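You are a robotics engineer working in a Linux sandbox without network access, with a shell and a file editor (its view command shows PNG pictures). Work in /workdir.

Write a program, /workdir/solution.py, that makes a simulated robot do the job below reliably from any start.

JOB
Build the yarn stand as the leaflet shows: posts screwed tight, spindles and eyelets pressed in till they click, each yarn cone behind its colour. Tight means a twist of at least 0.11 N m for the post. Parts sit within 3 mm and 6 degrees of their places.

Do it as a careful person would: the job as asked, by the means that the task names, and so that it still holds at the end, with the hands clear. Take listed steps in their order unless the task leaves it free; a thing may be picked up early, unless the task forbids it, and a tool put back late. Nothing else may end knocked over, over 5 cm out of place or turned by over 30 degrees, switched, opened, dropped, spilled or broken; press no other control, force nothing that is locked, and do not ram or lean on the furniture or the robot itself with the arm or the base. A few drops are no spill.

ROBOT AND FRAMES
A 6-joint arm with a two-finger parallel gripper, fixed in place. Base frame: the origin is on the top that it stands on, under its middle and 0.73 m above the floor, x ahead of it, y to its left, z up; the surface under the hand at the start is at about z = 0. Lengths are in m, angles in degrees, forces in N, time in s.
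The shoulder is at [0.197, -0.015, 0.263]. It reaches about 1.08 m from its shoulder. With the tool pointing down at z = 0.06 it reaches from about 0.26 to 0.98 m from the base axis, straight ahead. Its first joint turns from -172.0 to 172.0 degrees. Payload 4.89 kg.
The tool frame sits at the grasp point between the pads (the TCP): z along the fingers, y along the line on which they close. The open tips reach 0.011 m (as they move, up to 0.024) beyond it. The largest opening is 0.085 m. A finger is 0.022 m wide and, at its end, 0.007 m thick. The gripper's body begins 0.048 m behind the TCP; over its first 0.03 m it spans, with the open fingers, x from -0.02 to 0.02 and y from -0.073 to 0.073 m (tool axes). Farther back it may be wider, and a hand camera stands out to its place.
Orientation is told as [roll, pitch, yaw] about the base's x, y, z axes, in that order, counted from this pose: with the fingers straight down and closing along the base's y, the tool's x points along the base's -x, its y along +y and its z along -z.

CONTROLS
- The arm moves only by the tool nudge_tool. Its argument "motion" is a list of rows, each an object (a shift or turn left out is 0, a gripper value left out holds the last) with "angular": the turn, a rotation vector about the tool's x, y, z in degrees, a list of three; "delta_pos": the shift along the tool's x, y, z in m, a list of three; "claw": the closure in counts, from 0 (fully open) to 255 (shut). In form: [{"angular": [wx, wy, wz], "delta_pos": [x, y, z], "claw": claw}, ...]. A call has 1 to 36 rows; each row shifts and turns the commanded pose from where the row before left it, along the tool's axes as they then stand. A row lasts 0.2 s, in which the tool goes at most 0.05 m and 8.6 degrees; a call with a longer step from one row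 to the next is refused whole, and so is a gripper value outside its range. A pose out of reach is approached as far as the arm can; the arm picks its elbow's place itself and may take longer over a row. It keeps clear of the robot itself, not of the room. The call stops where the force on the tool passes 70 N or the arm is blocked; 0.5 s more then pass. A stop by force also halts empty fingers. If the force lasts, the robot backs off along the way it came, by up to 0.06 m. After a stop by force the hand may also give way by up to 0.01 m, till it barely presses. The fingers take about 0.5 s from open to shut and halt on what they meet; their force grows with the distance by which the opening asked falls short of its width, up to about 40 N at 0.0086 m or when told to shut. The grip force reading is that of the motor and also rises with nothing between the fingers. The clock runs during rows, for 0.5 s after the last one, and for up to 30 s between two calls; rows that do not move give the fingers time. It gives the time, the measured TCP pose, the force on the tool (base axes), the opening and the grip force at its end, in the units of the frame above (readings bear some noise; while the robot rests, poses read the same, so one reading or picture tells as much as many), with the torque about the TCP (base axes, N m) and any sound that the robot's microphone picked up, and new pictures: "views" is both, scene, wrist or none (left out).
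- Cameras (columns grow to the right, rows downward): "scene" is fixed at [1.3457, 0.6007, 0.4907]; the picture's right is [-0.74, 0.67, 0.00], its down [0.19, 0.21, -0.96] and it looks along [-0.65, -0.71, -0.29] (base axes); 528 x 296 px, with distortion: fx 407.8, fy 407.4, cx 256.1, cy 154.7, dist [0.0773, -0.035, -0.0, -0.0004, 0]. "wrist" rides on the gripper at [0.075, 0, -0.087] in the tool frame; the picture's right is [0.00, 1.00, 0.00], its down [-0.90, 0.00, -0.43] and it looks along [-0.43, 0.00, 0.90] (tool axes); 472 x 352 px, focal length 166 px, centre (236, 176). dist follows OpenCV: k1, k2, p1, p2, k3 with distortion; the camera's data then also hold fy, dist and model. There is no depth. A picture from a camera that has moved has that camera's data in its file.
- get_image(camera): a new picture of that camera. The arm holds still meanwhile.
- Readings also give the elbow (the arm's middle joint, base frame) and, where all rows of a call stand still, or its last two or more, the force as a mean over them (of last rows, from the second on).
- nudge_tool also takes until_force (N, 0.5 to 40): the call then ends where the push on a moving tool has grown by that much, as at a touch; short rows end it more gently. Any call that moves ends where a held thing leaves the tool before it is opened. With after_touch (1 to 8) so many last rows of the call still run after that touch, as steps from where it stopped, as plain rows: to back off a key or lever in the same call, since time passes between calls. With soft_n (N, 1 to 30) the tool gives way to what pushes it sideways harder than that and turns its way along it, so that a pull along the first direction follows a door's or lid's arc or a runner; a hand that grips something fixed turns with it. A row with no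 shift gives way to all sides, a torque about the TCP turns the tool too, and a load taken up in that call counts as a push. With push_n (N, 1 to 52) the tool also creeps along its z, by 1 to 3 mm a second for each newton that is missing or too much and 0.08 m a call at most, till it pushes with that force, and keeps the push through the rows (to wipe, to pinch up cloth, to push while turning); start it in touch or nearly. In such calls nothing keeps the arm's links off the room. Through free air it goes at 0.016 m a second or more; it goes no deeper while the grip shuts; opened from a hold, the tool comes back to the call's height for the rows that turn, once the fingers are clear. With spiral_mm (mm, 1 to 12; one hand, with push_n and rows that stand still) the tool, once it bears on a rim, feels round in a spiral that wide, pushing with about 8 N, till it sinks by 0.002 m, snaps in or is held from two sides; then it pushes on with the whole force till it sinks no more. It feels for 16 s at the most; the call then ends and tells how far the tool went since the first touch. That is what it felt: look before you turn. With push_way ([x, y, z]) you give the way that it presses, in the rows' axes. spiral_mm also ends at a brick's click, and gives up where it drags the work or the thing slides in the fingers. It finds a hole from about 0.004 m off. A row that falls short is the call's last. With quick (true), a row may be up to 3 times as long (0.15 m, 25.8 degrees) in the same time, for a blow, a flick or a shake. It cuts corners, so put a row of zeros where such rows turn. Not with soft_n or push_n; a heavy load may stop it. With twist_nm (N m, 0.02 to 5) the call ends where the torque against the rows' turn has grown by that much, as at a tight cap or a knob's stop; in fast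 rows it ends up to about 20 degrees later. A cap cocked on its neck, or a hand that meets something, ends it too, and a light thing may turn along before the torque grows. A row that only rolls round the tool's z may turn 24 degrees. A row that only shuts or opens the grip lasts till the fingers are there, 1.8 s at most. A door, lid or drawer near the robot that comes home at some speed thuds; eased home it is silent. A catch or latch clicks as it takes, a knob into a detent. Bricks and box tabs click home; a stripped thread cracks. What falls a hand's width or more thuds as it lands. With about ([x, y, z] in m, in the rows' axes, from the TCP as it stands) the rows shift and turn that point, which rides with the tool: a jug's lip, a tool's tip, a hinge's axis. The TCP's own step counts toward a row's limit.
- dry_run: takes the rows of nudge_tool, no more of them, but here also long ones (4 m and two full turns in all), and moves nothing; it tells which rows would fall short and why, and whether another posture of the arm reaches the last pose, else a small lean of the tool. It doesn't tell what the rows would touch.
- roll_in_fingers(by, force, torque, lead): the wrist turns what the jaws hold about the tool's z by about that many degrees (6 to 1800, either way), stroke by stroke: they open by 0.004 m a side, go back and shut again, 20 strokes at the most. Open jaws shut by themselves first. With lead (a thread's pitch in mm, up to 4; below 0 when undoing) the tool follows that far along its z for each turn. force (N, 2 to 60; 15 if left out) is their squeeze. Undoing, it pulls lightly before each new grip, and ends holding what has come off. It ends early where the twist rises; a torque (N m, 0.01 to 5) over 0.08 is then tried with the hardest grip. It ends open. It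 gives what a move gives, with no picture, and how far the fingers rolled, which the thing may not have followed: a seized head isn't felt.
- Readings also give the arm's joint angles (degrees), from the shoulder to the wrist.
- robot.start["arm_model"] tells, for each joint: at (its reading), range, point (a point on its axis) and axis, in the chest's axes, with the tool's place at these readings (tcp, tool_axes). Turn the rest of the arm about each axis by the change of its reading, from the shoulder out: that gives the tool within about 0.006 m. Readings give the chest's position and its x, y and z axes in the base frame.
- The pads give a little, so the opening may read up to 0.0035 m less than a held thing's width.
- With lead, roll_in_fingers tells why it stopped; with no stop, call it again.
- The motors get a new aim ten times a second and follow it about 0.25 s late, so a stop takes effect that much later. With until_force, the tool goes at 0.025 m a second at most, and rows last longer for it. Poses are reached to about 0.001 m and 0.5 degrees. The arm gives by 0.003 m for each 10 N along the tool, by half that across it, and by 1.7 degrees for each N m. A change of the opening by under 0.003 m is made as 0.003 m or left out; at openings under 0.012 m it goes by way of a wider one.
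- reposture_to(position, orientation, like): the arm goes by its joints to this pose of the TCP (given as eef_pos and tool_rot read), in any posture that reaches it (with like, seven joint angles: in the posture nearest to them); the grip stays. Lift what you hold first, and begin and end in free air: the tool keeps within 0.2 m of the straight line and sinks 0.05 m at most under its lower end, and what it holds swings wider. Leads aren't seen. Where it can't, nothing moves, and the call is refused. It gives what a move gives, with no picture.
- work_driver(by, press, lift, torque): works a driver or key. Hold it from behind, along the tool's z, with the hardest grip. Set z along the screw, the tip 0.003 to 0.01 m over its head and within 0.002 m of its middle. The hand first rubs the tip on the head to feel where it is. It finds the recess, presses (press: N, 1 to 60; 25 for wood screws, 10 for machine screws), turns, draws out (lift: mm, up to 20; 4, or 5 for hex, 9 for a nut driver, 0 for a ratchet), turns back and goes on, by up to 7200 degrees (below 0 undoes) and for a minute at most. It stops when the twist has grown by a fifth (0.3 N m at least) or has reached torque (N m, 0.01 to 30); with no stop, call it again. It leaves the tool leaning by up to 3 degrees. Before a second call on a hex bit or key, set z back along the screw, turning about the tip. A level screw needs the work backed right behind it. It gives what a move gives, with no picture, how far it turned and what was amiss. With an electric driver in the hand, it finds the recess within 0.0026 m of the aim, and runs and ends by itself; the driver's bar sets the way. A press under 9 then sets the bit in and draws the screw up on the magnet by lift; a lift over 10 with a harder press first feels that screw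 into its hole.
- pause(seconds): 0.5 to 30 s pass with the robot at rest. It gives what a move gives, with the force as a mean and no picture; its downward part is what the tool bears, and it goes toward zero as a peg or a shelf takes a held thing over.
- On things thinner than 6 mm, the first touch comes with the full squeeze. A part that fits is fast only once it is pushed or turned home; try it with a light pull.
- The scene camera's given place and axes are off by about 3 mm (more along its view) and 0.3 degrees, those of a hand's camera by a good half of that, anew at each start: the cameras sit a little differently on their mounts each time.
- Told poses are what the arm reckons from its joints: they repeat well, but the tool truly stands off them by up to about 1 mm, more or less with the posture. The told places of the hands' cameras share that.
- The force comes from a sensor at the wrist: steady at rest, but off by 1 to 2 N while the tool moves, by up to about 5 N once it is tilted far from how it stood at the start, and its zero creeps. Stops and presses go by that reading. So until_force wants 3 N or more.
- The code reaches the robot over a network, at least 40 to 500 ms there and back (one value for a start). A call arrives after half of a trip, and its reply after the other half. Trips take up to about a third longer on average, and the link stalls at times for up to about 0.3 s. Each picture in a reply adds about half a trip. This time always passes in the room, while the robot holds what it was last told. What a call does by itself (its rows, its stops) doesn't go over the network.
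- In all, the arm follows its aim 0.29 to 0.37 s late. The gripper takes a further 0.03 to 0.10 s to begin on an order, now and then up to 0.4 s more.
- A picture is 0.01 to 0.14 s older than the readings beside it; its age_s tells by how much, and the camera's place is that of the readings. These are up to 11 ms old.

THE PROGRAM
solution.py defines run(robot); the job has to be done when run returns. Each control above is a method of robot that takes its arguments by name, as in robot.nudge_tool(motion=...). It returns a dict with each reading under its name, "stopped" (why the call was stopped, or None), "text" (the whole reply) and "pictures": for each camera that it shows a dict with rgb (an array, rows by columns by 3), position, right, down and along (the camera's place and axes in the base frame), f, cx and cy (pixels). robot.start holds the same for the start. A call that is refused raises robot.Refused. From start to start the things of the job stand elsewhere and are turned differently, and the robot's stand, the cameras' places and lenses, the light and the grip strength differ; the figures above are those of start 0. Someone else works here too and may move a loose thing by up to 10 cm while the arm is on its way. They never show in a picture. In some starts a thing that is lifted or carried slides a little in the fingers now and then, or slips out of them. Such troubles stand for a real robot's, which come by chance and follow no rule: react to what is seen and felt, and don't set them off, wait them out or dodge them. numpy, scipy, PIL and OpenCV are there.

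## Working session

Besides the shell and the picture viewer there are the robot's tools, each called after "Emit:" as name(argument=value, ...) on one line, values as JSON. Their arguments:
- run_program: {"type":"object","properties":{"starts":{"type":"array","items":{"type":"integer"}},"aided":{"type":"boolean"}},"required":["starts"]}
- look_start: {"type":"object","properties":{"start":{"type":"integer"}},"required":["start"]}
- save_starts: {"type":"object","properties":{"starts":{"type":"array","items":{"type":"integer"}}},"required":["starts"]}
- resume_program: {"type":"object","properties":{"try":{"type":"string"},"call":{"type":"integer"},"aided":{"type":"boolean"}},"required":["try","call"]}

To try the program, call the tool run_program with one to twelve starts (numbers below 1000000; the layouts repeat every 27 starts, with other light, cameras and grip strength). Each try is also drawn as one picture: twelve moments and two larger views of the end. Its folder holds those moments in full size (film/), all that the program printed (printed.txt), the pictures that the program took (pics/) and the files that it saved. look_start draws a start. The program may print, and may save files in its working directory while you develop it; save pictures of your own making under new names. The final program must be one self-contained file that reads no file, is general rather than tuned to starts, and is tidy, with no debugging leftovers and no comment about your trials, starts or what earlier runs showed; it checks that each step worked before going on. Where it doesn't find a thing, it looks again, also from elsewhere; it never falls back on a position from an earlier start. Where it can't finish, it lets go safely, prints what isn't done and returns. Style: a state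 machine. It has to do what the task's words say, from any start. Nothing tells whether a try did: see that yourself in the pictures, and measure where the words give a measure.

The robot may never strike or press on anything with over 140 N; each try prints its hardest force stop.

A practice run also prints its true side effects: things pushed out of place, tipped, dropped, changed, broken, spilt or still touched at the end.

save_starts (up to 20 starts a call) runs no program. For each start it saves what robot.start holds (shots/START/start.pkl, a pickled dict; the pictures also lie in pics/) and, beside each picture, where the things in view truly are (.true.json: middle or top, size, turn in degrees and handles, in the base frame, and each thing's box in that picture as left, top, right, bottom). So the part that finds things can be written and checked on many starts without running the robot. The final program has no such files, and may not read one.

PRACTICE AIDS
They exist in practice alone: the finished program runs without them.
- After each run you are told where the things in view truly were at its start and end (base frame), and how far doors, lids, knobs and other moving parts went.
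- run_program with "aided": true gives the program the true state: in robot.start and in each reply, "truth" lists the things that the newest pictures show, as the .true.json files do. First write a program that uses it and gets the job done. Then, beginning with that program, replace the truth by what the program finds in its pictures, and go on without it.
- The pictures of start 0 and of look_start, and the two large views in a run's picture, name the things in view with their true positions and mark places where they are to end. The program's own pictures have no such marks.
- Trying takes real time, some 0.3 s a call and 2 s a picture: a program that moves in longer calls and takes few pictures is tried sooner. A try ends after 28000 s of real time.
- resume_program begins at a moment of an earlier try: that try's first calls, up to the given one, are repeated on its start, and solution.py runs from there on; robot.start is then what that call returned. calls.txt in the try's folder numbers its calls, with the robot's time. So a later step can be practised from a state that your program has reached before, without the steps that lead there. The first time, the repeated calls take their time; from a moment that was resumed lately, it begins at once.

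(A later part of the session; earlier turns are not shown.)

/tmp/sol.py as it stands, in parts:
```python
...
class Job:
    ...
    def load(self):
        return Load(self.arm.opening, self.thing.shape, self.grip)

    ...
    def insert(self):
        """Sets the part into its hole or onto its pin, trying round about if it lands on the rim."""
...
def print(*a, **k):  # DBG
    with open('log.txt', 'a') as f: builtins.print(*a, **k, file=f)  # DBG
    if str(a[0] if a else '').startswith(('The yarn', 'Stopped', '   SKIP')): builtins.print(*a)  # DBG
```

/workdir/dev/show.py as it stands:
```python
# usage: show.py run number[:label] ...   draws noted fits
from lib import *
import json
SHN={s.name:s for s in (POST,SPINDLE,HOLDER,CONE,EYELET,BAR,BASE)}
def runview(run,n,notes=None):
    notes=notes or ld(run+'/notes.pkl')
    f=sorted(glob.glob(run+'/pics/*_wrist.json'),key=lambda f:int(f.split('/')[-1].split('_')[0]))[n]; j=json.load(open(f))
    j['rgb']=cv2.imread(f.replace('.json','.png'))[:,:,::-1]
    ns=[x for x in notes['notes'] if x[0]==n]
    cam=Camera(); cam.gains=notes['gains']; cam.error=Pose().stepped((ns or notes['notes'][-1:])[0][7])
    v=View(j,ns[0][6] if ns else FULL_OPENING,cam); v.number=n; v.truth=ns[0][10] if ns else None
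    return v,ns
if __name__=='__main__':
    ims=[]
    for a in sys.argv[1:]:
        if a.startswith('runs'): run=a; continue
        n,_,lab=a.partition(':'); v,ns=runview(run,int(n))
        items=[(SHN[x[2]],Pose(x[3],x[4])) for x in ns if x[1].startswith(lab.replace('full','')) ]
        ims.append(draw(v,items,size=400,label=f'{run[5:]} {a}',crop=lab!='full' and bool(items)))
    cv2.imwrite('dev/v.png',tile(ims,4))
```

View /workdir/runs/019_start9/film.png

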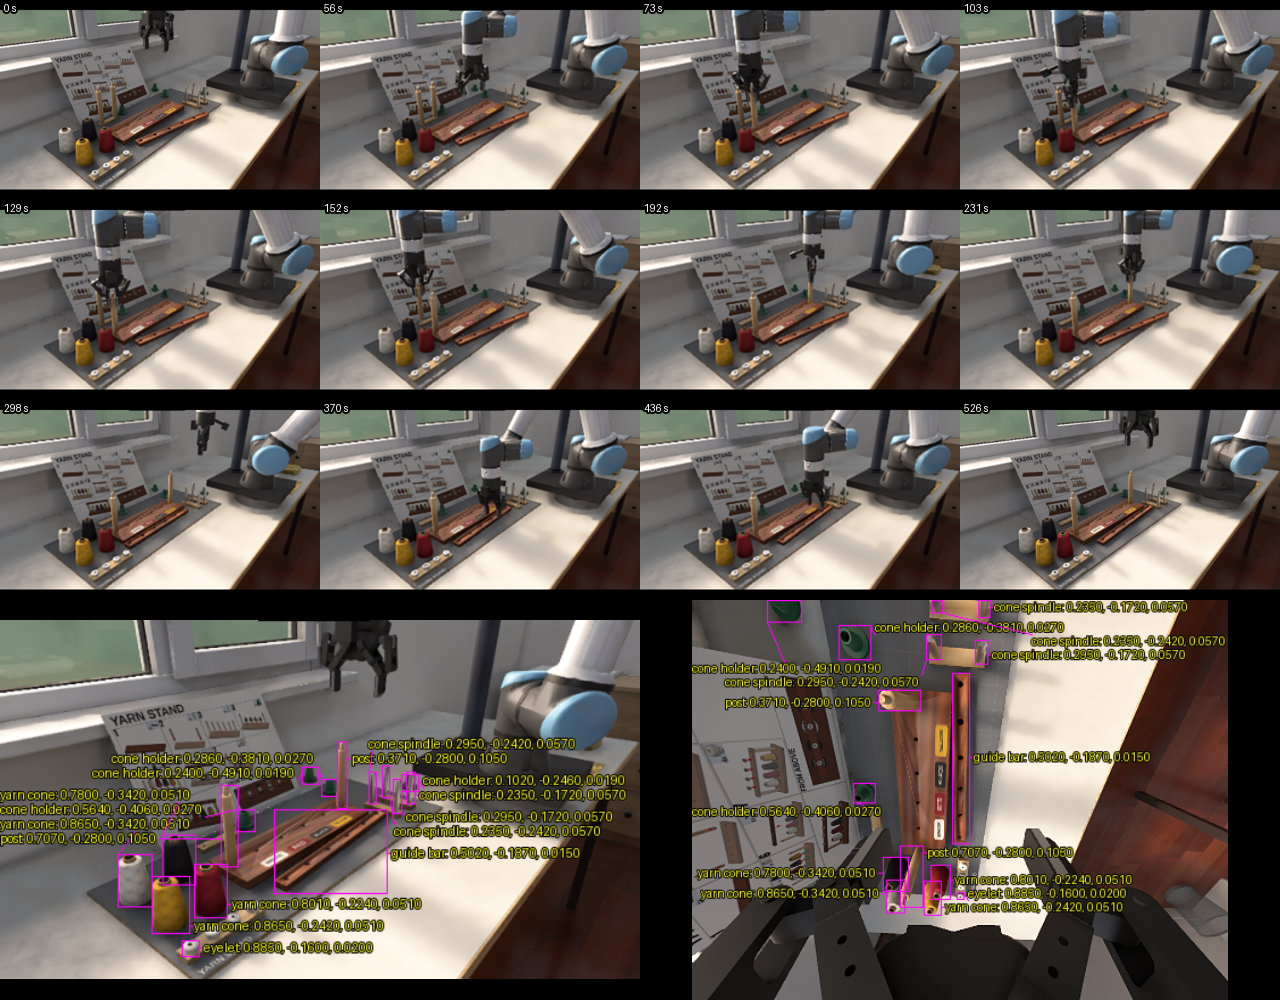

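```bash
cd /workdir && sed -n '/^ 27[0-9]\.[0-9] FIND/,/^ 323.0 SHOVE/p' runs/019_start9/log.txt | cut -c1-170 | tail -42; grep -n "^BASE\|^BAR\|LABEL_OFFSET =" -A3 dev/src/b_shapes.py | head -30; python dev/show.py runs/019_start9 35:full
```

```text
105:LABEL_OFFSET = 0.050                            # from the row of holes to the colour labels
106-EYELET_PIN = 0.0088                             # the length of an eyelet under its head
107-MAT_TOP, RACK_TOP, BASE_TOP = 0.008, 0.020, 0.030
108-
109:BASE = Board(
110-    'base', (-0.1905, -0.043, -0.022), (0.1905, 0.067, 0),
111-    [circle((u, 0, 0), 0.004, 12) for u in CONE_PLACES]
112-    + [circle((u, 0, 0), 0.003, 10) for u in POST_PLACES]
--
116:BAR = Board(
117-    'guide bar', (-0.185, -0.015, -0.014), (0.185, 0.015, 0),
118-    [circle((u, 0, 0), 0.0063, 18) for u in CONE_PLACES]
119-    + [circle((u, 0, 0), 0.005, 14) for u in POST_PLACES], spacing=0.008)
```

View /workdir/dev/v.png

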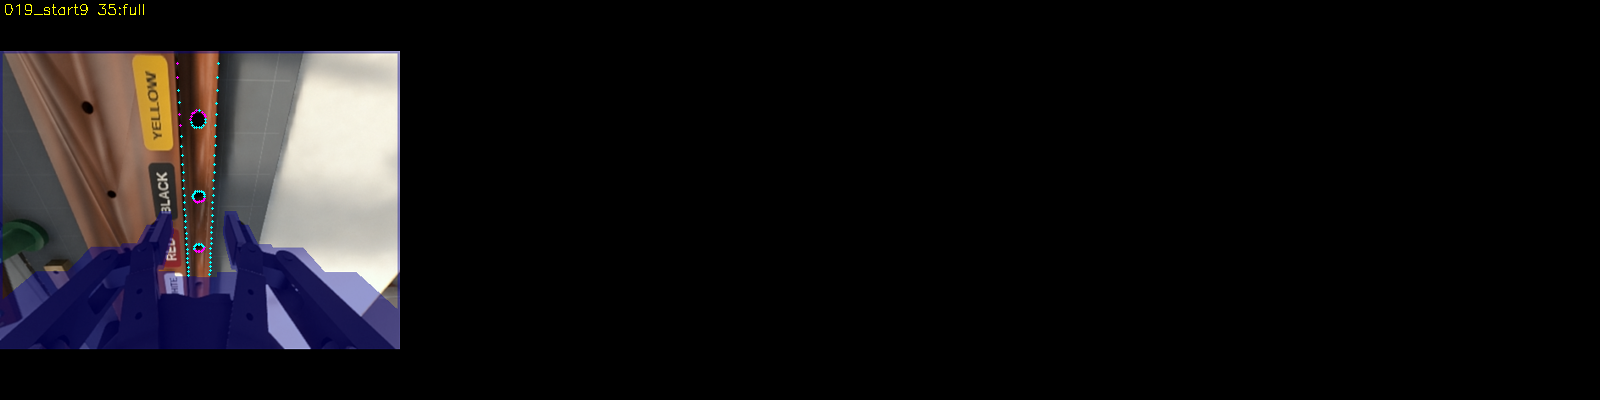

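```bash
cd /workdir && grep -n "FLUNG\|FIND white\|SKIP" runs/019_start3/log.txt | head -30; awk '/FIND white/{c++} c>=1' runs/019_start3/log.txt | grep -vE "line up|probe|press [0-9]|base base|hand |route|RETRY|NEXT_STEP|placing value|grasp miss|lowered| examine " | head -40 | cut -c1-150
```

```text
241:   FLUNG after 8 of 14 at [ 586.78 -220.38  149.9 ]
296:   FLUNG after 8 of 18 at [ 385.77 -467.98  215.07]
350:   FLUNG after 11 of 17 at [ 534.42 -419.26  151.  ]
405:   FLUNG after 8 of 22 at [ 238.27 -416.65  214.48]
445: 750.2 FIND white yarn cone at +105 mm from the middle of the base
460:   FLUNG after 6 of 19 at [ 957.34 -370.1   171.13]
463: 769.4 FIND white yarn cone at +105 mm from the middle of the base
567:1174.3 FIND white yarn cone at +105 mm from the middle of the base
673:1584.3 FIND white yarn cone at +105 mm from the middle of the base
787:2037.8 FIND white yarn cone at +105 mm from the middle of the base
887:   SKIPPED white yarn cone at +105 mm from the middle of the base
904:   FLUNG after 11 of 18 at [ 777.14 -311.08  215.39]
1015:   FLUNG after 10 of 23 at [ 841.08 -383.26  215.51]
1133:   FLUNG after 9 of 34 at [ 921.5  -294.32  215.89]
1252:   FLUNG after 6 of 12 at [ 845.61 -230.6   154.59]
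1311:   FLUNG after 7 of 13 at [ 840.96 -244.44  172.71]
1424:   FLUNG after 11 of 15 at [ 713.02 -290.98  233.06]
1535:   FLUNG after 6 of 21 at [ 954.8  -219.92  137.83]
 750.2 FIND white yarn cone at +105 mm from the middle of the base
   grasp value 0.0130 tilt 19 op 0.060 roll 9 span 0.801
   grasp value 0.0130 tilt 19 op 0.060 roll 9 span 0.801
   #92 refit yarn cone q 0.76 [ 0.31  0.84 -0.03  0.    0.    0.  ] err [ 1.48 -0.16 -0.38]
 756.6 TAKE 
   #93 refit yarn cone q 0.70 [0.37 0.14 0.15 0.   0.   0.  ] err [ 1.86 -0.29 -0.22]
   gripped 0.0412 of 0.0405 39.2 [-1.18 -0.66  0.3 ] [ 0.05 -0.1   0.03]
 764.6 CARRY 
   ! 767.1 thud None
   FLUNG after 6 of 19 at [ 957.34 -370.1   171.13]
   TROUBLE the yarn cone slipped out of the fingers
 769.4 FIND white yarn cone at +105 mm from the middle of the base
   found yarn cone 0.87(0.881 -0.293) 0.79(0.881 -0.393) 0.79(0.966 -0.293) 0.35(0.529 -0.320)X 0.32(0.911 -0.202) 0.29(0.848 -0.198)
   leads 0.52(0.992 -0.358) 0.40(0.980 -0.412) 0.20(1.076 -0.352) 0.17(0.251 -0.430) 0.16(0.791 -0.466) 0.16(0.740 -0.472)
   examined 0.40 0.44 0.44 lean 114 [ 974.54 -347.84   35.49]
   examined 0.20 0.30 0.26 lean 76 [ 952.54 -422.55   43.34]
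   examined 0.35 0.33 0.39 lean 98 [1050.99 -389.48   23.56]
   examined 0.19 0.22 0.21 lean 88 [ 280.99 -435.51   34.  ]
   found yarn cone 0.85(0.881 -0.394) 0.85(0.881 -0.293) 0.78(0.966 -0.293) 0.40(0.524 -0.327)X 0.38(0.749 -0.487) 0.34(0.920 -0.199)
   leads 0.57(0.956 -0.172) 0.51(0.740 -0.463) 0.50(0.332 -0.190) 0.48(0.680 -0.505) 0.47(0.293 -0.220) 0.47(0.389 -0.175)
   examined 0.28 0.44 0.22 lean 77 [ 957.09 -205.52   53.48]
   examined 0.28 0.22 0.24 lean 82 [ 747.69 -468.97   35.58]
   examined 0.29 0.23 0.24 lean 86 [ 298.76 -206.08   33.87]
   examined 0.25 0.36 0.26 lean 77 [ 678.53 -511.73   34.59]
   found yarn cone 0.89(0.881 -0.393) 0.79(0.881 -0.292) 0.76(0.966 -0.292) 0.46(0.617 -0.330)X 0.44(0.577 -0.289) 0.42(0.944 -0.244)
   leads 0.46(0.959 -0.214) 0.38(0.326 -0.331) 0.29(0.989 -0.340)
   examined 0.28 0.29 0.31 lean 97 [ 967.95 -180.11   26.1 ]
   examined 0.25 0.25 0.22 lean 105 [ 302.21 -300.75   36.44]
   examined 0.40 0.41 0.37 lean 98 [ 972.05 -345.79   33.31]
   grasp value 0.0163 tilt 7 op 0.060 roll 58 span 0.796
   #141 refit yarn cone q 0.13 [ 0.86  1.1  -0.02  0.    0.    0.  ] err [-19.79  50.43  -0.26]
   found yarn cone 0.87(0.880 -0.294) 0.83(0.966 -0.294) 0.35(0.968 -0.339) 0.29(0.934 -0.170) 0.26(0.804 -0.281) 0.26(0.846 -0.324)
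   found yarn cone 0.88(0.880 -0.294) 0.77(0.966 -0.294) 0.41(0.917 -0.189) 0.32(0.960 -0.193) 0.32(0.834 -0.365) 0.26(0.830 -0.286)
   TROUBLE no white yarn cone was found within reach
1174.3 FIND white yarn cone at +105 mm from the middle of the base
   found yarn cone 0.89(0.881 -0.293) 0.81(0.881 -0.393) 0.78(0.966 -0.293) 0.32(0.528 -0.318)X 0.30(0.881 -0.198) 0.29(0.787 -0.336)
   leads 0.29(0.956 -0.352) 0.29(1.022 -0.379) 0.20(0.977 -0.412) 0.19(0.791 -0.466) 0.11(1.076 -0.352) 0.09(0.743 -0.403)
   examined 0.31 0.31 lean 109 [ 957.47 -348.49   40.05]
   examined 0.25 0.23 0.26 lean 99 [ 986.82 -352.58   28.  ]
   examined 0.30 0.26 0.32 lean 132 [ 971.67 -373.38   41.58]
```

```bash
cd /workdir && cat dev/show.py | head -30; python - <<'E'
import pickle,sys
sys.path.insert(0,'dev')
N=pickle.load(open('runs/019_start3/notes.pkl','rb'))['notes']
for n in N:
    if 100<=n[0]<=103 and n[1]=='examine': print(n[0],[t for t in n[-1] if t['name']=='yarn cone' and t['centre'][0]>.95 and t['centre'][1]<-.33])
E
python dev/show.py runs/019_start3 100 101 102 141:full; cat dev/src/d_strays.py
```

```text
# usage: show.py run number[:label] ...   draws noted fits
from lib import *
import json
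SHN={s.name:s for s in (POST,SPINDLE,HOLDER,CONE,EYELET,BAR,BASE)}
def runview(run,n,notes=None):
    notes=notes or ld(run+'/notes.pkl')
    f=sorted(glob.glob(run+'/pics/*_wrist.json'),key=lambda f:int(f.split('/')[-1].split('_')[0]))[n]; j=json.load(open(f))
    j['rgb']=cv2.imread(f.replace('.json','.png'))[:,:,::-1]
    ns=[x for x in notes['notes'] if x[0]==n]
    cam=Camera(); cam.gains=notes['gains']; cam.error=Pose().stepped((ns or notes['notes'][-1:])[0][7])
    v=View(j,ns[0][6] if ns else FULL_OPENING,cam); v.number=n; v.truth=ns[0][10] if ns else None
    return v,ns
if __name__=='__main__':
    ims=[]
    for a in sys.argv[1:]:
        if a.startswith('runs'): run=a; continue
        n,_,lab=a.partition(':'); v,ns=runview(run,int(n))
        items=[(SHN[x[2]],Pose(x[3],x[4])) for x in ns if x[1].startswith(lab.replace('full','')) ]
        ims.append(draw(v,items,size=400,label=f'{run[5:]} {a}',crop=lab!='full' and bool(items)))
    cv2.imwrite('dev/v.png',tile(ims,4))
100 [{'name': 'yarn cone', 'centre': [0.967, -0.346, 0.053], 'size': [0.054, 0.051, 0.085], 'yaw': 175.0, 'tilt': 30, 'foot_top_z': [0.004, 0.103]}]
101 [{'name': 'yarn cone', 'centre': [0.967, -0.346, 0.053], 'size': [0.054, 0.051, 0.085], 'yaw': 175.0, 'tilt': 30, 'foot_top_z': [0.004, 0.103]}]
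102 [{'name': 'yarn cone', 'centre': [0.967, -0.346, 0.053], 'size': [0.054, 0.051, 0.085], 'yaw': 175.0, 'tilt': 30, 'foot_top_z': [0.004, 0.103]}]
103 [{'name': 'yarn cone', 'centre': [0.967, -0.346, 0.053], 'size': [0.054, 0.051, 0.085], 'yaw': 175.0, 'tilt': 30, 'foot_top_z': [0.004, 0.103]}]


# ---------------------------------------------------------------- parts that have fallen

# The angles to the upright at which the axis of a part may come to rest.
RESTS = {POST: (90,), SPINDLE: (0, 90), HOLDER: (0, 22, 85, 112, 180), CONE: (0, 72, 96.5),
         EYELET: (0, 30, 63, 90, 135, 180)}
MATERIAL = {POST: 'tan', SPINDLE: 'metal', HOLDER: 'green', EYELET: 'white'}


def inner_points(shape):
    """Points that lie well inside the outline of a round shape, seen from any side."""
    heights = np.linspace(0.2, 0.8, 6) * shape.height
    return np.array([circle(h * Z, 0.5 * shape.radius_at(h), 3)[0][i % 3] for i, h in enumerate(heights)])


def likeness(views, colour, points):
    """How far the points show that colour, and something that was not there before."""
    return ramp(colour_share(views, colour, points), 0.05, 0.55) * ramp(colour_share(views, 'new', points), 0.1, 0.7)


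def find_leads(view, shape, colour, centre, half, ground):
    """Rough poses in which a round part may have come to rest, as one view shows them, with scores."""
    cell = 0.002 if shape.radius < 0.015 else 0.003
    grid = level_grid(centre, half, cell)
    places = grid.reshape(-1, 3)
    places[:, 2] = ground_height(places, ground)
    core = circle(min(shape.radius, 0.015) * Z, 0.4 * shape.radius, 4)[0]
    likely = best_of(likeness([view], colour, places[:, None] + core), 20000)
    rim, tangents = circle(core[0, 2] * Z, 0.85 * shape.radius, 16)
    likely = likely[best_of(view.edge_strength(places[likely, None] + rim, tangents)[0].max(axis=1), 5000)]
    places, frames = places[likely], facing(view, places[likely])

    step = np.degrees(0.007 / np.hypot(shape.height / 2, shape.radius))
    rests = [resting(shape, turn(Z, heading) @ turn(Y, lean), np.zeros(3)) for lean in RESTS[shape]
             for heading in (np.arange(0, 360, step) if lean % 180 else [0])]
    scores = np.array([outline_score([view], shape, places, rest)
                       * likeness([view], colour, places[:, None] + rest(inner_points(shape)) @ frames)
                       for rest in rests])
    best, index = np.zeros(grid.shape[:2]), np.zeros(grid.shape[:2], int)
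    best.flat[likely], index.flat[likely] = scores.max(axis=0), np.arange(len(likely))
    return [(Pose(places[index[i]], frames[index[i]].T) @ rests[np.argmax(scores[:, index[i]])], best[i])
            for i in summits(best, 0.08, int(0.012 / cell), 6)]


def unrest(shape, pose, others, ground):
    """How far a part at that pose would hover, or reach into the ground other than with its pin."""
    gaps = nearest(pose(shape.skin), ground)
    sunk = -gaps[np.hypot(*shape.skin.T[:2]) > 0.0065].min(initial=0)
    return max(sunk, min(gaps.min(), nearest(pose(shape.skin), others).min()) + 0.001)


def fit_matt(views, shape, pose, others, ground):
    """Fits a part as the first view shows it, at any height and slant, and either way round."""
    middle = pose(shape.middle)
    ray = unit(views[0].pose.p - middle)
    side = unit(np.cross(pose.axis + 1e-3 * X, ray))

    def fitted(centre, R, reaches):
        found = fit(views, shape, Pose(centre - R @ shape.middle, R), (0.005, 0.005, 0.005, 10, 10, 0),
                    others, reaches, shape.height / 2)[0]
        return found, proof(views, shape, found, others) - 30 * max(unrest(shape, found, others, ground) - 0.003, 0)

    turns = [turn(side, a) for a in (0, 16, -16, 34, -34)] + [turn(np.cross(side, pose.axis), a) for a in (24, -24)]
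    best = max((fitted(middle + rise * ray / ray[2], R @ pose.R, (5, 3, 2))
                for rise in (0, 0.010, 0.020, -0.009) for R in turns), key=lambda f: f[1])[0]
    return max((fitted(best(shape.middle * slide), best.R @ turn(X, flip), (4, 3, 2, 1.5, 1.5))
                for flip in (0, 180) for slide in (1, 1.12, 0.88)), key=lambda f: f[1])


class Shine:
    """The look of a lying spindle. Its flanks mirror the ground, so its outline is faint;
    but the picture is streaked within the outline, and plain just outside it."""

    def __init__(self):
        heights = np.r_[np.arange(-5, 18), np.arange(18, 80, 3), np.arange(80, 100)] / 1000
        h, s = (a.ravel() for a in np.meshgrid(heights, np.arange(-11, 12) / 1000))
        off = SPINDLE.distance(np.stack([s, 0 * s, h], axis=1)) - 0.0008
        h, s, off = h[off < 0.004], s[off < 0.004], off[off < 0.004]
        ends, outside = (h < 0.0008) | (h > 0.0932), ramp(off, 0.001, 0.002)
        inside = ramp(off, 0.0012, 0.0002) * (1 + (off > -0.0012)) * ~ends
        faces = (h == 0.011) * (np.abs(s) < 0.0061) + np.isin(h, (0, 0.094)) * (np.abs(s) < 0.0036)
        self.lengthwise = (inside - outside) * np.where((h > 0.0175) & (h < 0.0795), 2, 1)
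        self.crosswise = 6 * faces - 0.5 * outside * ends
        self.along, self.aside = h[:, None] - SPINDLE.height / 2, s[:, None]

    def score(self, views, middles, axes):
        """How well the views show a spindle with each of these middles and axes."""
        total, count, worth = 0, 0, np.maximum(self.lengthwise, 0)
        for view in views:
            sides = unit(np.cross(axes, view.pose.p - middles))
            points = middles[:, None] + self.along * axes[:, None] + self.aside * sides[:, None]
            across, along, seen = view.slopes(points, axes[:, None])
            total += (seen * ramp(across - 0.7 * along, 0.01, 0.08)) @ self.lengthwise
            total += (seen * ramp(along, 0.02, 0.16)) @ self.crosswise
            count += (0.3 + 0.7 * seen) @ worth
        return total / count - 0.1

    def proof(self, views, pose):
        """How surely the views show a spindle there: grey, and ending where a mere edge would go on."""
        middles = pose(np.outer([0.5, -0.5, 1.5], SPINDLE.height * Z))
        here, *beyond = self.score(views, middles, np.tile(pose.axis, (3, 1)))
        grey = colour_share(views, 'metal', pose(inner_points(SPINDLE)))
        return (here - 0.4 * max(*beyond, 0)) * ramp(grey, 0.1, 0.6)

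    @staticmethod
    def hovering(middles, axes, ground):
        """By how much the two halves of the spindle would miss resting on the ground."""
        h = np.linspace(0, SPINDLE.height, 16)
        points = middles[:, None] + (h[:, None] - SPINDLE.height / 2) * axes[:, None]
        gaps = points[..., 2] - SPINDLE.radius_at(h) - ground_height(points, ground)
        return np.abs(np.minimum(gaps.reshape(-1, 2, 8).min(axis=2), 0.006)).sum(axis=1)

    def fit(self, views, pose, spread, ground):
        """Draws poses round the best so far, ever more narrowly. Gives the best pose and its score."""
        draw = np.random.default_rng(0).multivariate_normal
        ends, scatter = pose([(0, 0, 0), SPINDLE.height * Z]).ravel(), np.diag(np.tile(spread, 2) ** 2)
        for _ in range(12):
            tries = np.vstack([ends, draw(ends, scatter, 120)])
            middles, axes = (tries[:, :3] + tries[:, 3:]) / 2, unit(tries[:, 3:] - tries[:, :3])
            scores = self.score(views, middles, axes) - 10 * self.hovering(middles, axes, ground)
            order = np.argsort(-scores)
            steps = tries[order[:12]] - ends
            ends, scatter = ends + steps.mean(axis=0), 0.35 * scatter + 0.65 * steps.T @ steps / len(steps)
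        best = order[0]
        return Pose(middles[best] - axes[best] * SPINDLE.height / 2, swing(Z, axes[best])), scores[best]


SHINE = Shine()


def fit_fallen(views, shape, pose, others, ground):
    """Fits a part from a lead in the first view. Gives its pose, and how surely it is there."""
    if shape is not SPINDLE or not has_fallen(pose):
        return fit_matt(views, shape, pose, others, ground)
    middle = pose(shape.middle)
    ray = unit(views[0].pose.p - middle)
    starts = [Pose(middle + rise * ray / ray[2], turn(unit(np.cross(pose.axis, Z)), tilt) @ pose.R)
              @ Pose(-shape.middle) for rise, tilt in ((0, 0), (0.012, 0), (0.03, 40), (0.03, -40))]
    best = max((SHINE.fit(views, start, (0.005, 0.005, 0.007), ground) for start in starts), key=lambda f: f[1])[0]
    best = max((SHINE.fit(views, best @ end, (0.002, 0.002, 0.002), ground)
                for end in (Pose(), Pose(shape.height * Z, turn(X, 180)))), key=lambda f: f[1])[0]
    return best, SHINE.proof(views, best)


def refit_fallen(views, shape, pose, others, ground):
    """Refines the pose of a fallen part. Also tells how surely the last view shows it there."""
    if shape is SPINDLE:
        pose = SHINE.fit(views, pose, (0.001, 0.001, 0.001), ground)[0]
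        return pose, SHINE.proof(views[-1:], pose)
    pose = fit(views, shape, pose, (0.002, 0.002, 0.002, 3, 3, 0), others, (2, 1.5, 1.5), shape.height / 2)[0]
    return pose, proof(views[-1:], shape, pose, others)


def find_leaning_bar(views, centre, others):
    """Poses in which the bar may lie on or against other things, each with its agreement."""
    for view in views:
        view.colours['wood'] = view.colours['wood'] * view.colours['new']
    ends = np.outer([-1, 1], BAR.high[0] * X)
    rises = lattice((-0.025, -0.025, 0), (0.125, 0.125, 0), 0.011)[::2, :2, None]
    along = np.linspace(-0.18, 0.18, 25)[:, None] + np.arange(-0.08, 0.081, 0.008)[:, None, None]
    lines = []
    for view in views:
        for lead in find_boards([view], BAR, BASE_TOP, centre, 0.6)[:1]:
            rays = view.pose.p - lead(ends)
            a, b = (lead(ends) + rises * rays / rays[:, 2:]).transpose(1, 0, 2)[..., None, None, :]
            points = ((a + b) / 2 + along * unit(b - a)).reshape(-1, 25, 3)
            shares = colour_share(views, 'wood', points)
            lines.append((shares.max(), points[np.argmax(shares)]))
    found = []
    for _, points in sorted(lines, key=lambda line: -line[0])[:3]:
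        way = unit(points[-1] - points[0])
        side = unit(np.cross(Z, way))
        for roll in range(-80, 81, 20):
            pose = Pose(points[12], np.array([way, side, np.cross(way, side)]).T @ turn(X, roll)) @ Pose(-BAR.middle)
            found.append(fit(views, BAR, pose, (0.015, 0.005, 0.008, 10, 3, 2), others, (6, 4, 3, 2, 1.5), -0.007))
    return found
```

View /workdir/dev/v.png

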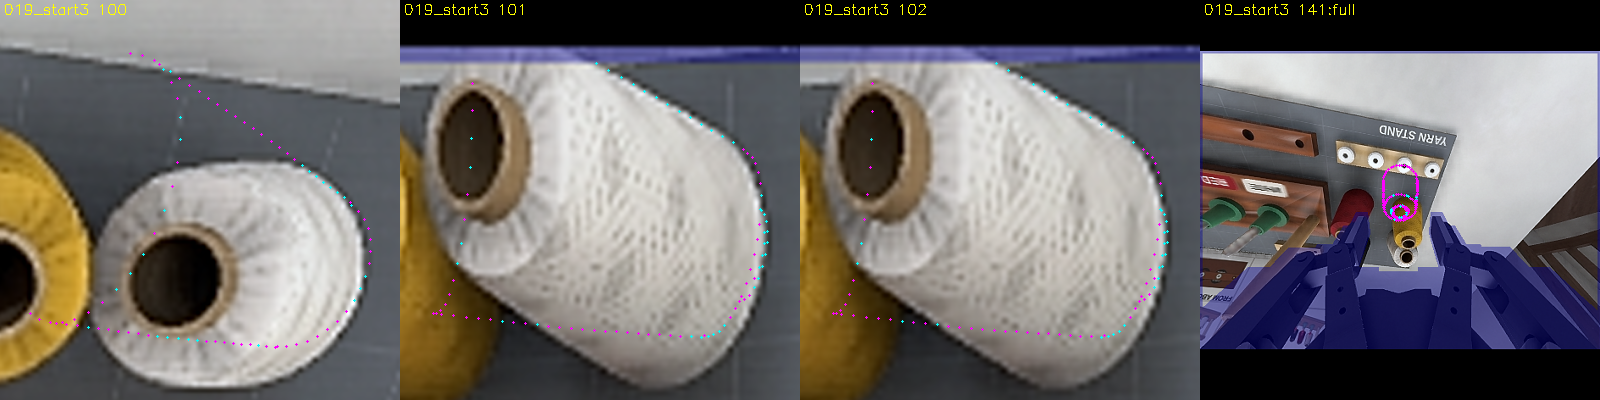

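```bash
cd /workdir && F='line up|probe|press [0-9]|base base|hand |route|RETRY|NEXT_STEP|placing value|grasp miss|lowered| examine '; awk '/FIND yellow/{c++} c>=1' runs/019_start5/log.txt | grep -vE "$F" | cut -c1-140 | sed -n '1,28p'; echo ...; awk '/FIND guide/{c++} c>=1' runs/019_start5/log.txt | grep -vE "base base|hand |route|RETRY" | cut -c1-150 | head -50
```

```text
1143.7 FIND yellow yarn cone at -105 mm from the middle of the base
   grasp value 0.0173 tilt 14 op 0.060 roll 163 span 0.785
   grasp value 0.0173 tilt 14 op 0.060 roll 163 span 0.785
   #154 refit yarn cone q 0.61 [-0.21 -0.04  0.2   0.    0.    0.  ] err [-0.1   0.54 -0.45]
1151.8 TAKE 
   #155 refit yarn cone q 0.79 [-0.32  0.07  0.34  0.    0.    0.  ] err [ 0.21  0.42 -0.11]
   gripped 0.0424 of 0.0405 36.4 [-0.08  0.13  0.85] [-0.03  0.01 -0.06]
1158.3 CARRY 
   ! 1160.8 thud None
   FLUNG after 7 of 40 at [ 954.94 -287.47  215.24]
   TROUBLE the yarn cone slipped out of the fingers
1162.7 FIND yellow yarn cone at -105 mm from the middle of the base
   found yarn cone 0.26(0.939 -0.278) 0.26(0.886 -0.197) 0.22(0.571 -0.334) 0.21(0.760 -0.397) 0.21(1.003 -0.286) 0.20(0.780 -0.339)
   leads 0.74(1.046 -0.294) 0.05(0.539 -0.270)
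   examined 0.73 0.73 0.72 lean 103 [1041.73 -295.03   26.01]
1197.8 FIND red yarn cone at +35 mm from the middle of the base
   found yarn cone 0.30(0.914 -0.197) 0.25(0.919 -0.272) 0.24(0.789 -0.334) 0.23(0.571 -0.335) 0.22(0.878 -0.219) 0.21(0.980 -0.287)
   leads 0.36(0.905 -0.264) 0.21(0.920 -0.312)
   examined 0.72 0.72 0.73 lean 97 [ 925.33 -285.7    28.37]
   grasp value 0.0102 tilt 37 op 0.069 roll -92 span 0.762
   grasp value 0.0102 tilt 37 op 0.069 roll -92 span 0.762
   #174 refit yarn cone q 0.77 [-0.05 -0.02  0.16  0.03 -0.21 -0.  ] err [ 0.42  1.46 -1.45]
1265.5 TAKE 
   #175 refit yarn cone q 0.69 [ 0.15 -0.02  0.    0.09 -0.55  0.  ] err [ 0.44  1.48 -1.18]
   gripped 0.0451 of 0.0489 15.2 [-0.14 -1.39  0.55] [ 0.15 -0.12  0.04]
1272.5 SET_DOWN 
   set down worth 0.0149
   examined 0.69 0.69 0.69 lean 1 [ 331.66 -343.9    50.71]
...
1844.7 FIND guide bar at +0 mm from the middle of the base
   grasp value 0.0239 tilt 4 op 0.050 roll 152 span 0.639
   grasp value 0.0239 tilt 4 op 0.050 roll 152 span 0.639
   #266 refit guide bar q 0.80 [-1.23 -0.27  0.29  4.1  -1.21 -0.01] err [-1.42  0.93 -0.01]
   grasp value 0.0240 tilt 0 op 0.050 roll 150 span 0.638
   #267 refit guide bar q 0.81 [ 1.93 -0.24 -0.64 -4.73  0.95  0.03] err [ 0.5   0.42 -0.62]
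1849.5 TAKE 
   #268 refit guide bar q 0.82 [-0.19 -0.08  0.17  0.95 -0.09 -0.06] err [ 0.68  0.43 -0.45]
   grasp miss [-0.11 -0.07 -0.06]
   gripped 0.0300 of 0.0300 46.7 [ 0.37 -0.23  0.72] [ 0.08  0.05 -0.03]
   shades [0.39 0.39 0.42] [0.39 0.39 0.42]
1855.8 CARRY 
   placing value 0.0238
1859.5 INSERT 
   line up [0.02 0.32]   line up [ 0.02 -0.08]   line up [0.02 0.02]
   probe [0. 0.] height 17.4 miss [-0.7   0.22] [ 1.1 -0.4  1.3]
   probe [0. 0.] height 17.3 miss [-0.8   0.12] [ 1.4 -0.5  0.9]
   line up [-0.19 -0.63]   line up [-0.29  0.37]   line up [-0.09  0.17]
   probe [0. 0.] height 17.4 miss [-0.53  0.07] [1.  0.2 0. ]
   probe [0. 0.] height 17.6 miss [-0.25  0.17] [1.1 0.2 1. ]
   line up [-0.   -0.09]   line up [-0.    0.01]   line up [-0.    0.11]
   probe [1.1 0. ] height 16.8 miss [-1.6   0.01] [ 0.6 -0.1  0.7]
   probe [1.1 0. ] height 11.0 miss [-1.96 -0.19] [ 1.4  0.2 -0.4]
1883.7 LOWER 
   lowered height 10.5 [ 1.6  0.3 -0.3] [-0.03  0.1   0.02]
   lowered height 9.1 [ 1.   0.  -0.1] [ 0.02 -0.07  0.  ]
   lowered height 9.1 [0.7 0.2 1. ] [-0.02 -0.07 -0.02]
   lowered height 9.1 [0.8 0.1 1.1] [ 0.03 -0.05  0.  ]
1889.8 CHECK 
   #273 check guide bar q 0.76 [-2.2  -1.32  9.23  0.03 -2.33  0.07] err [0.05 0.56 0.32]
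   #274 check guide bar q 0.76 [-2.06 -0.85  8.41  1.55 -2.89  0.26] err [-0.25  0.62 -0.49]
   #275 check guide bar q 0.32 [-0.68 -0.78 -1.5   0.82  0.37  0.19] err [ -0.05  -4.81 -10.42]
   TROUBLE the guide bar is not at its place
1901.8 FIND guide bar at +0 mm from the middle of the base
   found guide bar 0.44(1.045 0.114) 0.42(0.960 0.114) 0.41(0.895 0.114)
   leaning 0.25 0.26 0.30 0.25 0.26 0.30 0.47 0.47 0.32 0.27 0.31 0.31 0.25 0.28 0.26 0.46 0.46 0.48 0.43 0.27 0.26 0.27 0.27 0.30 0.36 0.37 0.39
   grasp value 0.0169 tilt 19 op 0.050 roll -3 span 0.788
   #282 refit guide bar q 0.38 [-6.36  0.51 -1.68 -2.9   0.79  0.14] err [ 397.45  439.7  -175.59]
   found guide bar 0.37(1.007 0.115) 0.08(0.999 0.402) 0.06(0.928 0.398)
   found guide bar 0.09(0.934 0.129) 0.07(1.074 0.388) 0.06(0.938 0.388)
   found guide bar 0.34(0.694 0.115) 0.32(0.631 0.115) 0.32(0.556 0.115)
   leaning 0.33 0.19 0.19 0.18 0.30 0.30 0.26 0.25 0.24 0.32 0.33 0.31 0.31 0.29 0.48 0.44 0.35 0.63 0.23 0.28 0.27 0.24 0.24 0.56 0.56 0.30 0.39
1950.7 SHOVE 
   shove [ 0.6  -0.32  0.19] [-0.04 -0.42 -0.91] [-0.04 -0.04  0.  ]
   shoved [ 1.01 13.19 28.86] [ 0.6 -1.3 -0.4]
   TROUBLE the guide bar is hemmed in
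1962.8 FIND guide bar at +0 mm from the middle of the base
   found guide bar 0.41(0.898 0.114) 0.33(1.033 0.114) 0.33(0.967 0.114)
   leaning 0.24 0.29 0.32 0.23 0.25 0.26 0.49 0.49 0.34 0.23 0.23 0.26 0.28 0.21 0.34 0.46 0.47 0.47 0.31 0.26 0.29 0.29 0.31 0.34 0.34 0.38 0.38
   found guide bar 0.34(0.493 0.115) 0.33(0.637 0.115) 0.31(0.553 0.115)
```

```bash
cd /workdir && awk '/FIND guide/{c++} c>=1' runs/019_start5/log.txt | grep -E "base base|hand " | cut -c1-150 | head -16; python - <<'E'
import pickle,sys
N=pickle.load(open('runs/019_start5/notes.pkl','rb'))['notes']
import numpy as np
np.set_printoptions(precision=4,suppress=True)
for n in N:
    if 269<=n[0]<=274: print(n[0],n[1],n[2],n[3],np.degrees(np.arctan2(n[4][1,0],n[4][0,0])).round(2),[(t['name'][:5],t['centre'],t['yaw'],t['tilt']) for t in n[-1] if t['name'] in('post','guide bar','stand base')] if n[1]!='base' else '')
E
python dev/show.py runs/019_start5 270:full 272:full 273:full 274:full;  cat dev/t_ins.py
```

```text
   in hand 0.75 0.76 0.00 0
   #269 hand guide bar q 0.75 [ 0.11  0.26  0.4   0.    0.07 -0.16] err [0.41 0.22 0.17]
   #269 base base q 0.52 [-2.37  4.33 -0.    0.   -0.   -1.55]  
   in hand 0.78 0.80 0.00 0
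   #270 hand guide bar q 0.78 [ 0.17  0.25  0.47  0.    0.2  -0.08] err [ 0.93  0.46 -0.56]
   #270 base base q 0.55 [ 1.46 -0.34  0.    0.   -0.   -0.34]  
   in hand 0.79 0.80 0.00 0
   #271 hand guide bar q 0.79 [ 0.18  0.24  0.45  0.    0.11 -0.07] err [ 0.4  -0.03 -0.38]
   #271 base base q 0.55 [-0.15  0.56 -0.   -0.    0.   -0.12]  
   in hand 0.77 0.78 0.00 0
   #272 hand guide bar q 0.77 [ 0.16  0.25  0.44  0.    0.05 -0.05] err [1.15 0.27 0.1 ]
   #272 base base q 0.53 [ 0.22 -0.16  0.    0.    0.    0.07]  
   #273 base base q 0.54 [ 0.09 -0.67 -0.   -0.   -0.    0.03]  
   #274 base base q 0.47 [-0.09  0.72  0.   -0.   -0.   -0.21]  
   #275 base base q 0.72 [ 1.38 -5.46 -0.    0.   -0.    1.97]  
269 hand guide bar [ 0.6394 -0.3268  0.2842] 179.92 [('guide', [0.639, -0.327, 0.277], 180.0, 1), ('post', [0.473, -0.329, 0.105], 176.0, 0), ('post', [0.809, -0.328, 0.105], -165.0, 0)]
269 base base [ 0.6375 -0.3231  0.0301] -1.39 
270 hand guide bar [ 0.6379 -0.3225  0.2134] 178.48 [('guide', [0.637, -0.323, 0.207], 178.0, 1), ('post', [0.473, -0.329, 0.105], 176.0, 0), ('post', [0.809, -0.328, 0.105], -165.0, 0)]
270 base base [ 0.639  -0.3235  0.0301] -1.72 
271 hand guide bar [ 0.6394 -0.323   0.2136] 178.51 [('guide', [0.639, -0.323, 0.207], 178.0, 1), ('post', [0.473, -0.329, 0.105], 176.0, 0), ('post', [0.809, -0.328, 0.105], -165.0, 0)]
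271 base base [ 0.6388 -0.3229  0.0301] -1.84 
272 hand guide bar [ 0.6392 -0.3227  0.2141] 178.06 [('guide', [0.638, -0.323, 0.207], 178.0, 1), ('post', [0.473, -0.329, 0.105], 176.0, 0), ('post', [0.809, -0.328, 0.105], -165.0, 0)]
272 base base [ 0.639  -0.3231  0.0301] -1.77 
273 base base [ 0.6391 -0.3237  0.0301] -1.73 
273 check guide bar [ 0.6413 -0.3224  0.1933] 178.34 [('guide', [0.641, -0.323, 0.186], 178.0, 5), ('post', [0.473, -0.329, 0.105], 176.0, 0), ('post', [0.809, -0.328, 0.105], -165.0, 0)]
274 base base [ 0.639  -0.323   0.0301] -1.94 
274 check guide bar [ 0.6411 -0.3222  0.1925] 178.28 [('guide', [0.641, -0.323, 0.186], 178.0, 5), ('post', [0.473, -0.329, 0.105], 176.0, 0), ('post', [0.809, -0.328, 0.105], -165.0, 0)]
import glob,re,sys,collections
for pat in sys.argv[1:]:
  for f in sorted(glob.glob(f'/workdir/runs/{pat}_start*/log.txt')):
    part=None; out=[]; cur=None
    for l in open(f):
        m=re.match(r' *([\d.]+) ([A-Z_]+) (.*)',l)
        if m:
            if m[2]=='FIND': part=[w for w in ('post','spindle','holder','cone','bar','eyelet') if w in m[3]][0]
            if m[2]=='INSERT': cur=[part,[],[],'']; out.append(cur)
            if m[2]=='TAMP' and cur: cur[3]+='T'
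        m=re.match(r' *probe \[(.*?)\] height (-?[\d.]+)',l)
        if m and cur: cur[1].append(float(m[2]))
        m=re.match(r' *press .*\[(.*)\] (\w+)',l)
        if m and cur and not cur[3]: cur[2].append((float(m[1].split()[2]),m[2]))
    print(f.split('/')[-2], ' '.join('%s%s%s%s'%(p[0],h[:4] if len(h)>1 else '', '/%.0f%s'%(max(x[0] for x in pr),pr[-1][1][0]) if pr and (t or p=='eyelet') else '',t) for p,h,pr,t in out if len(h)>1 or t or p=='eyelet'))
```

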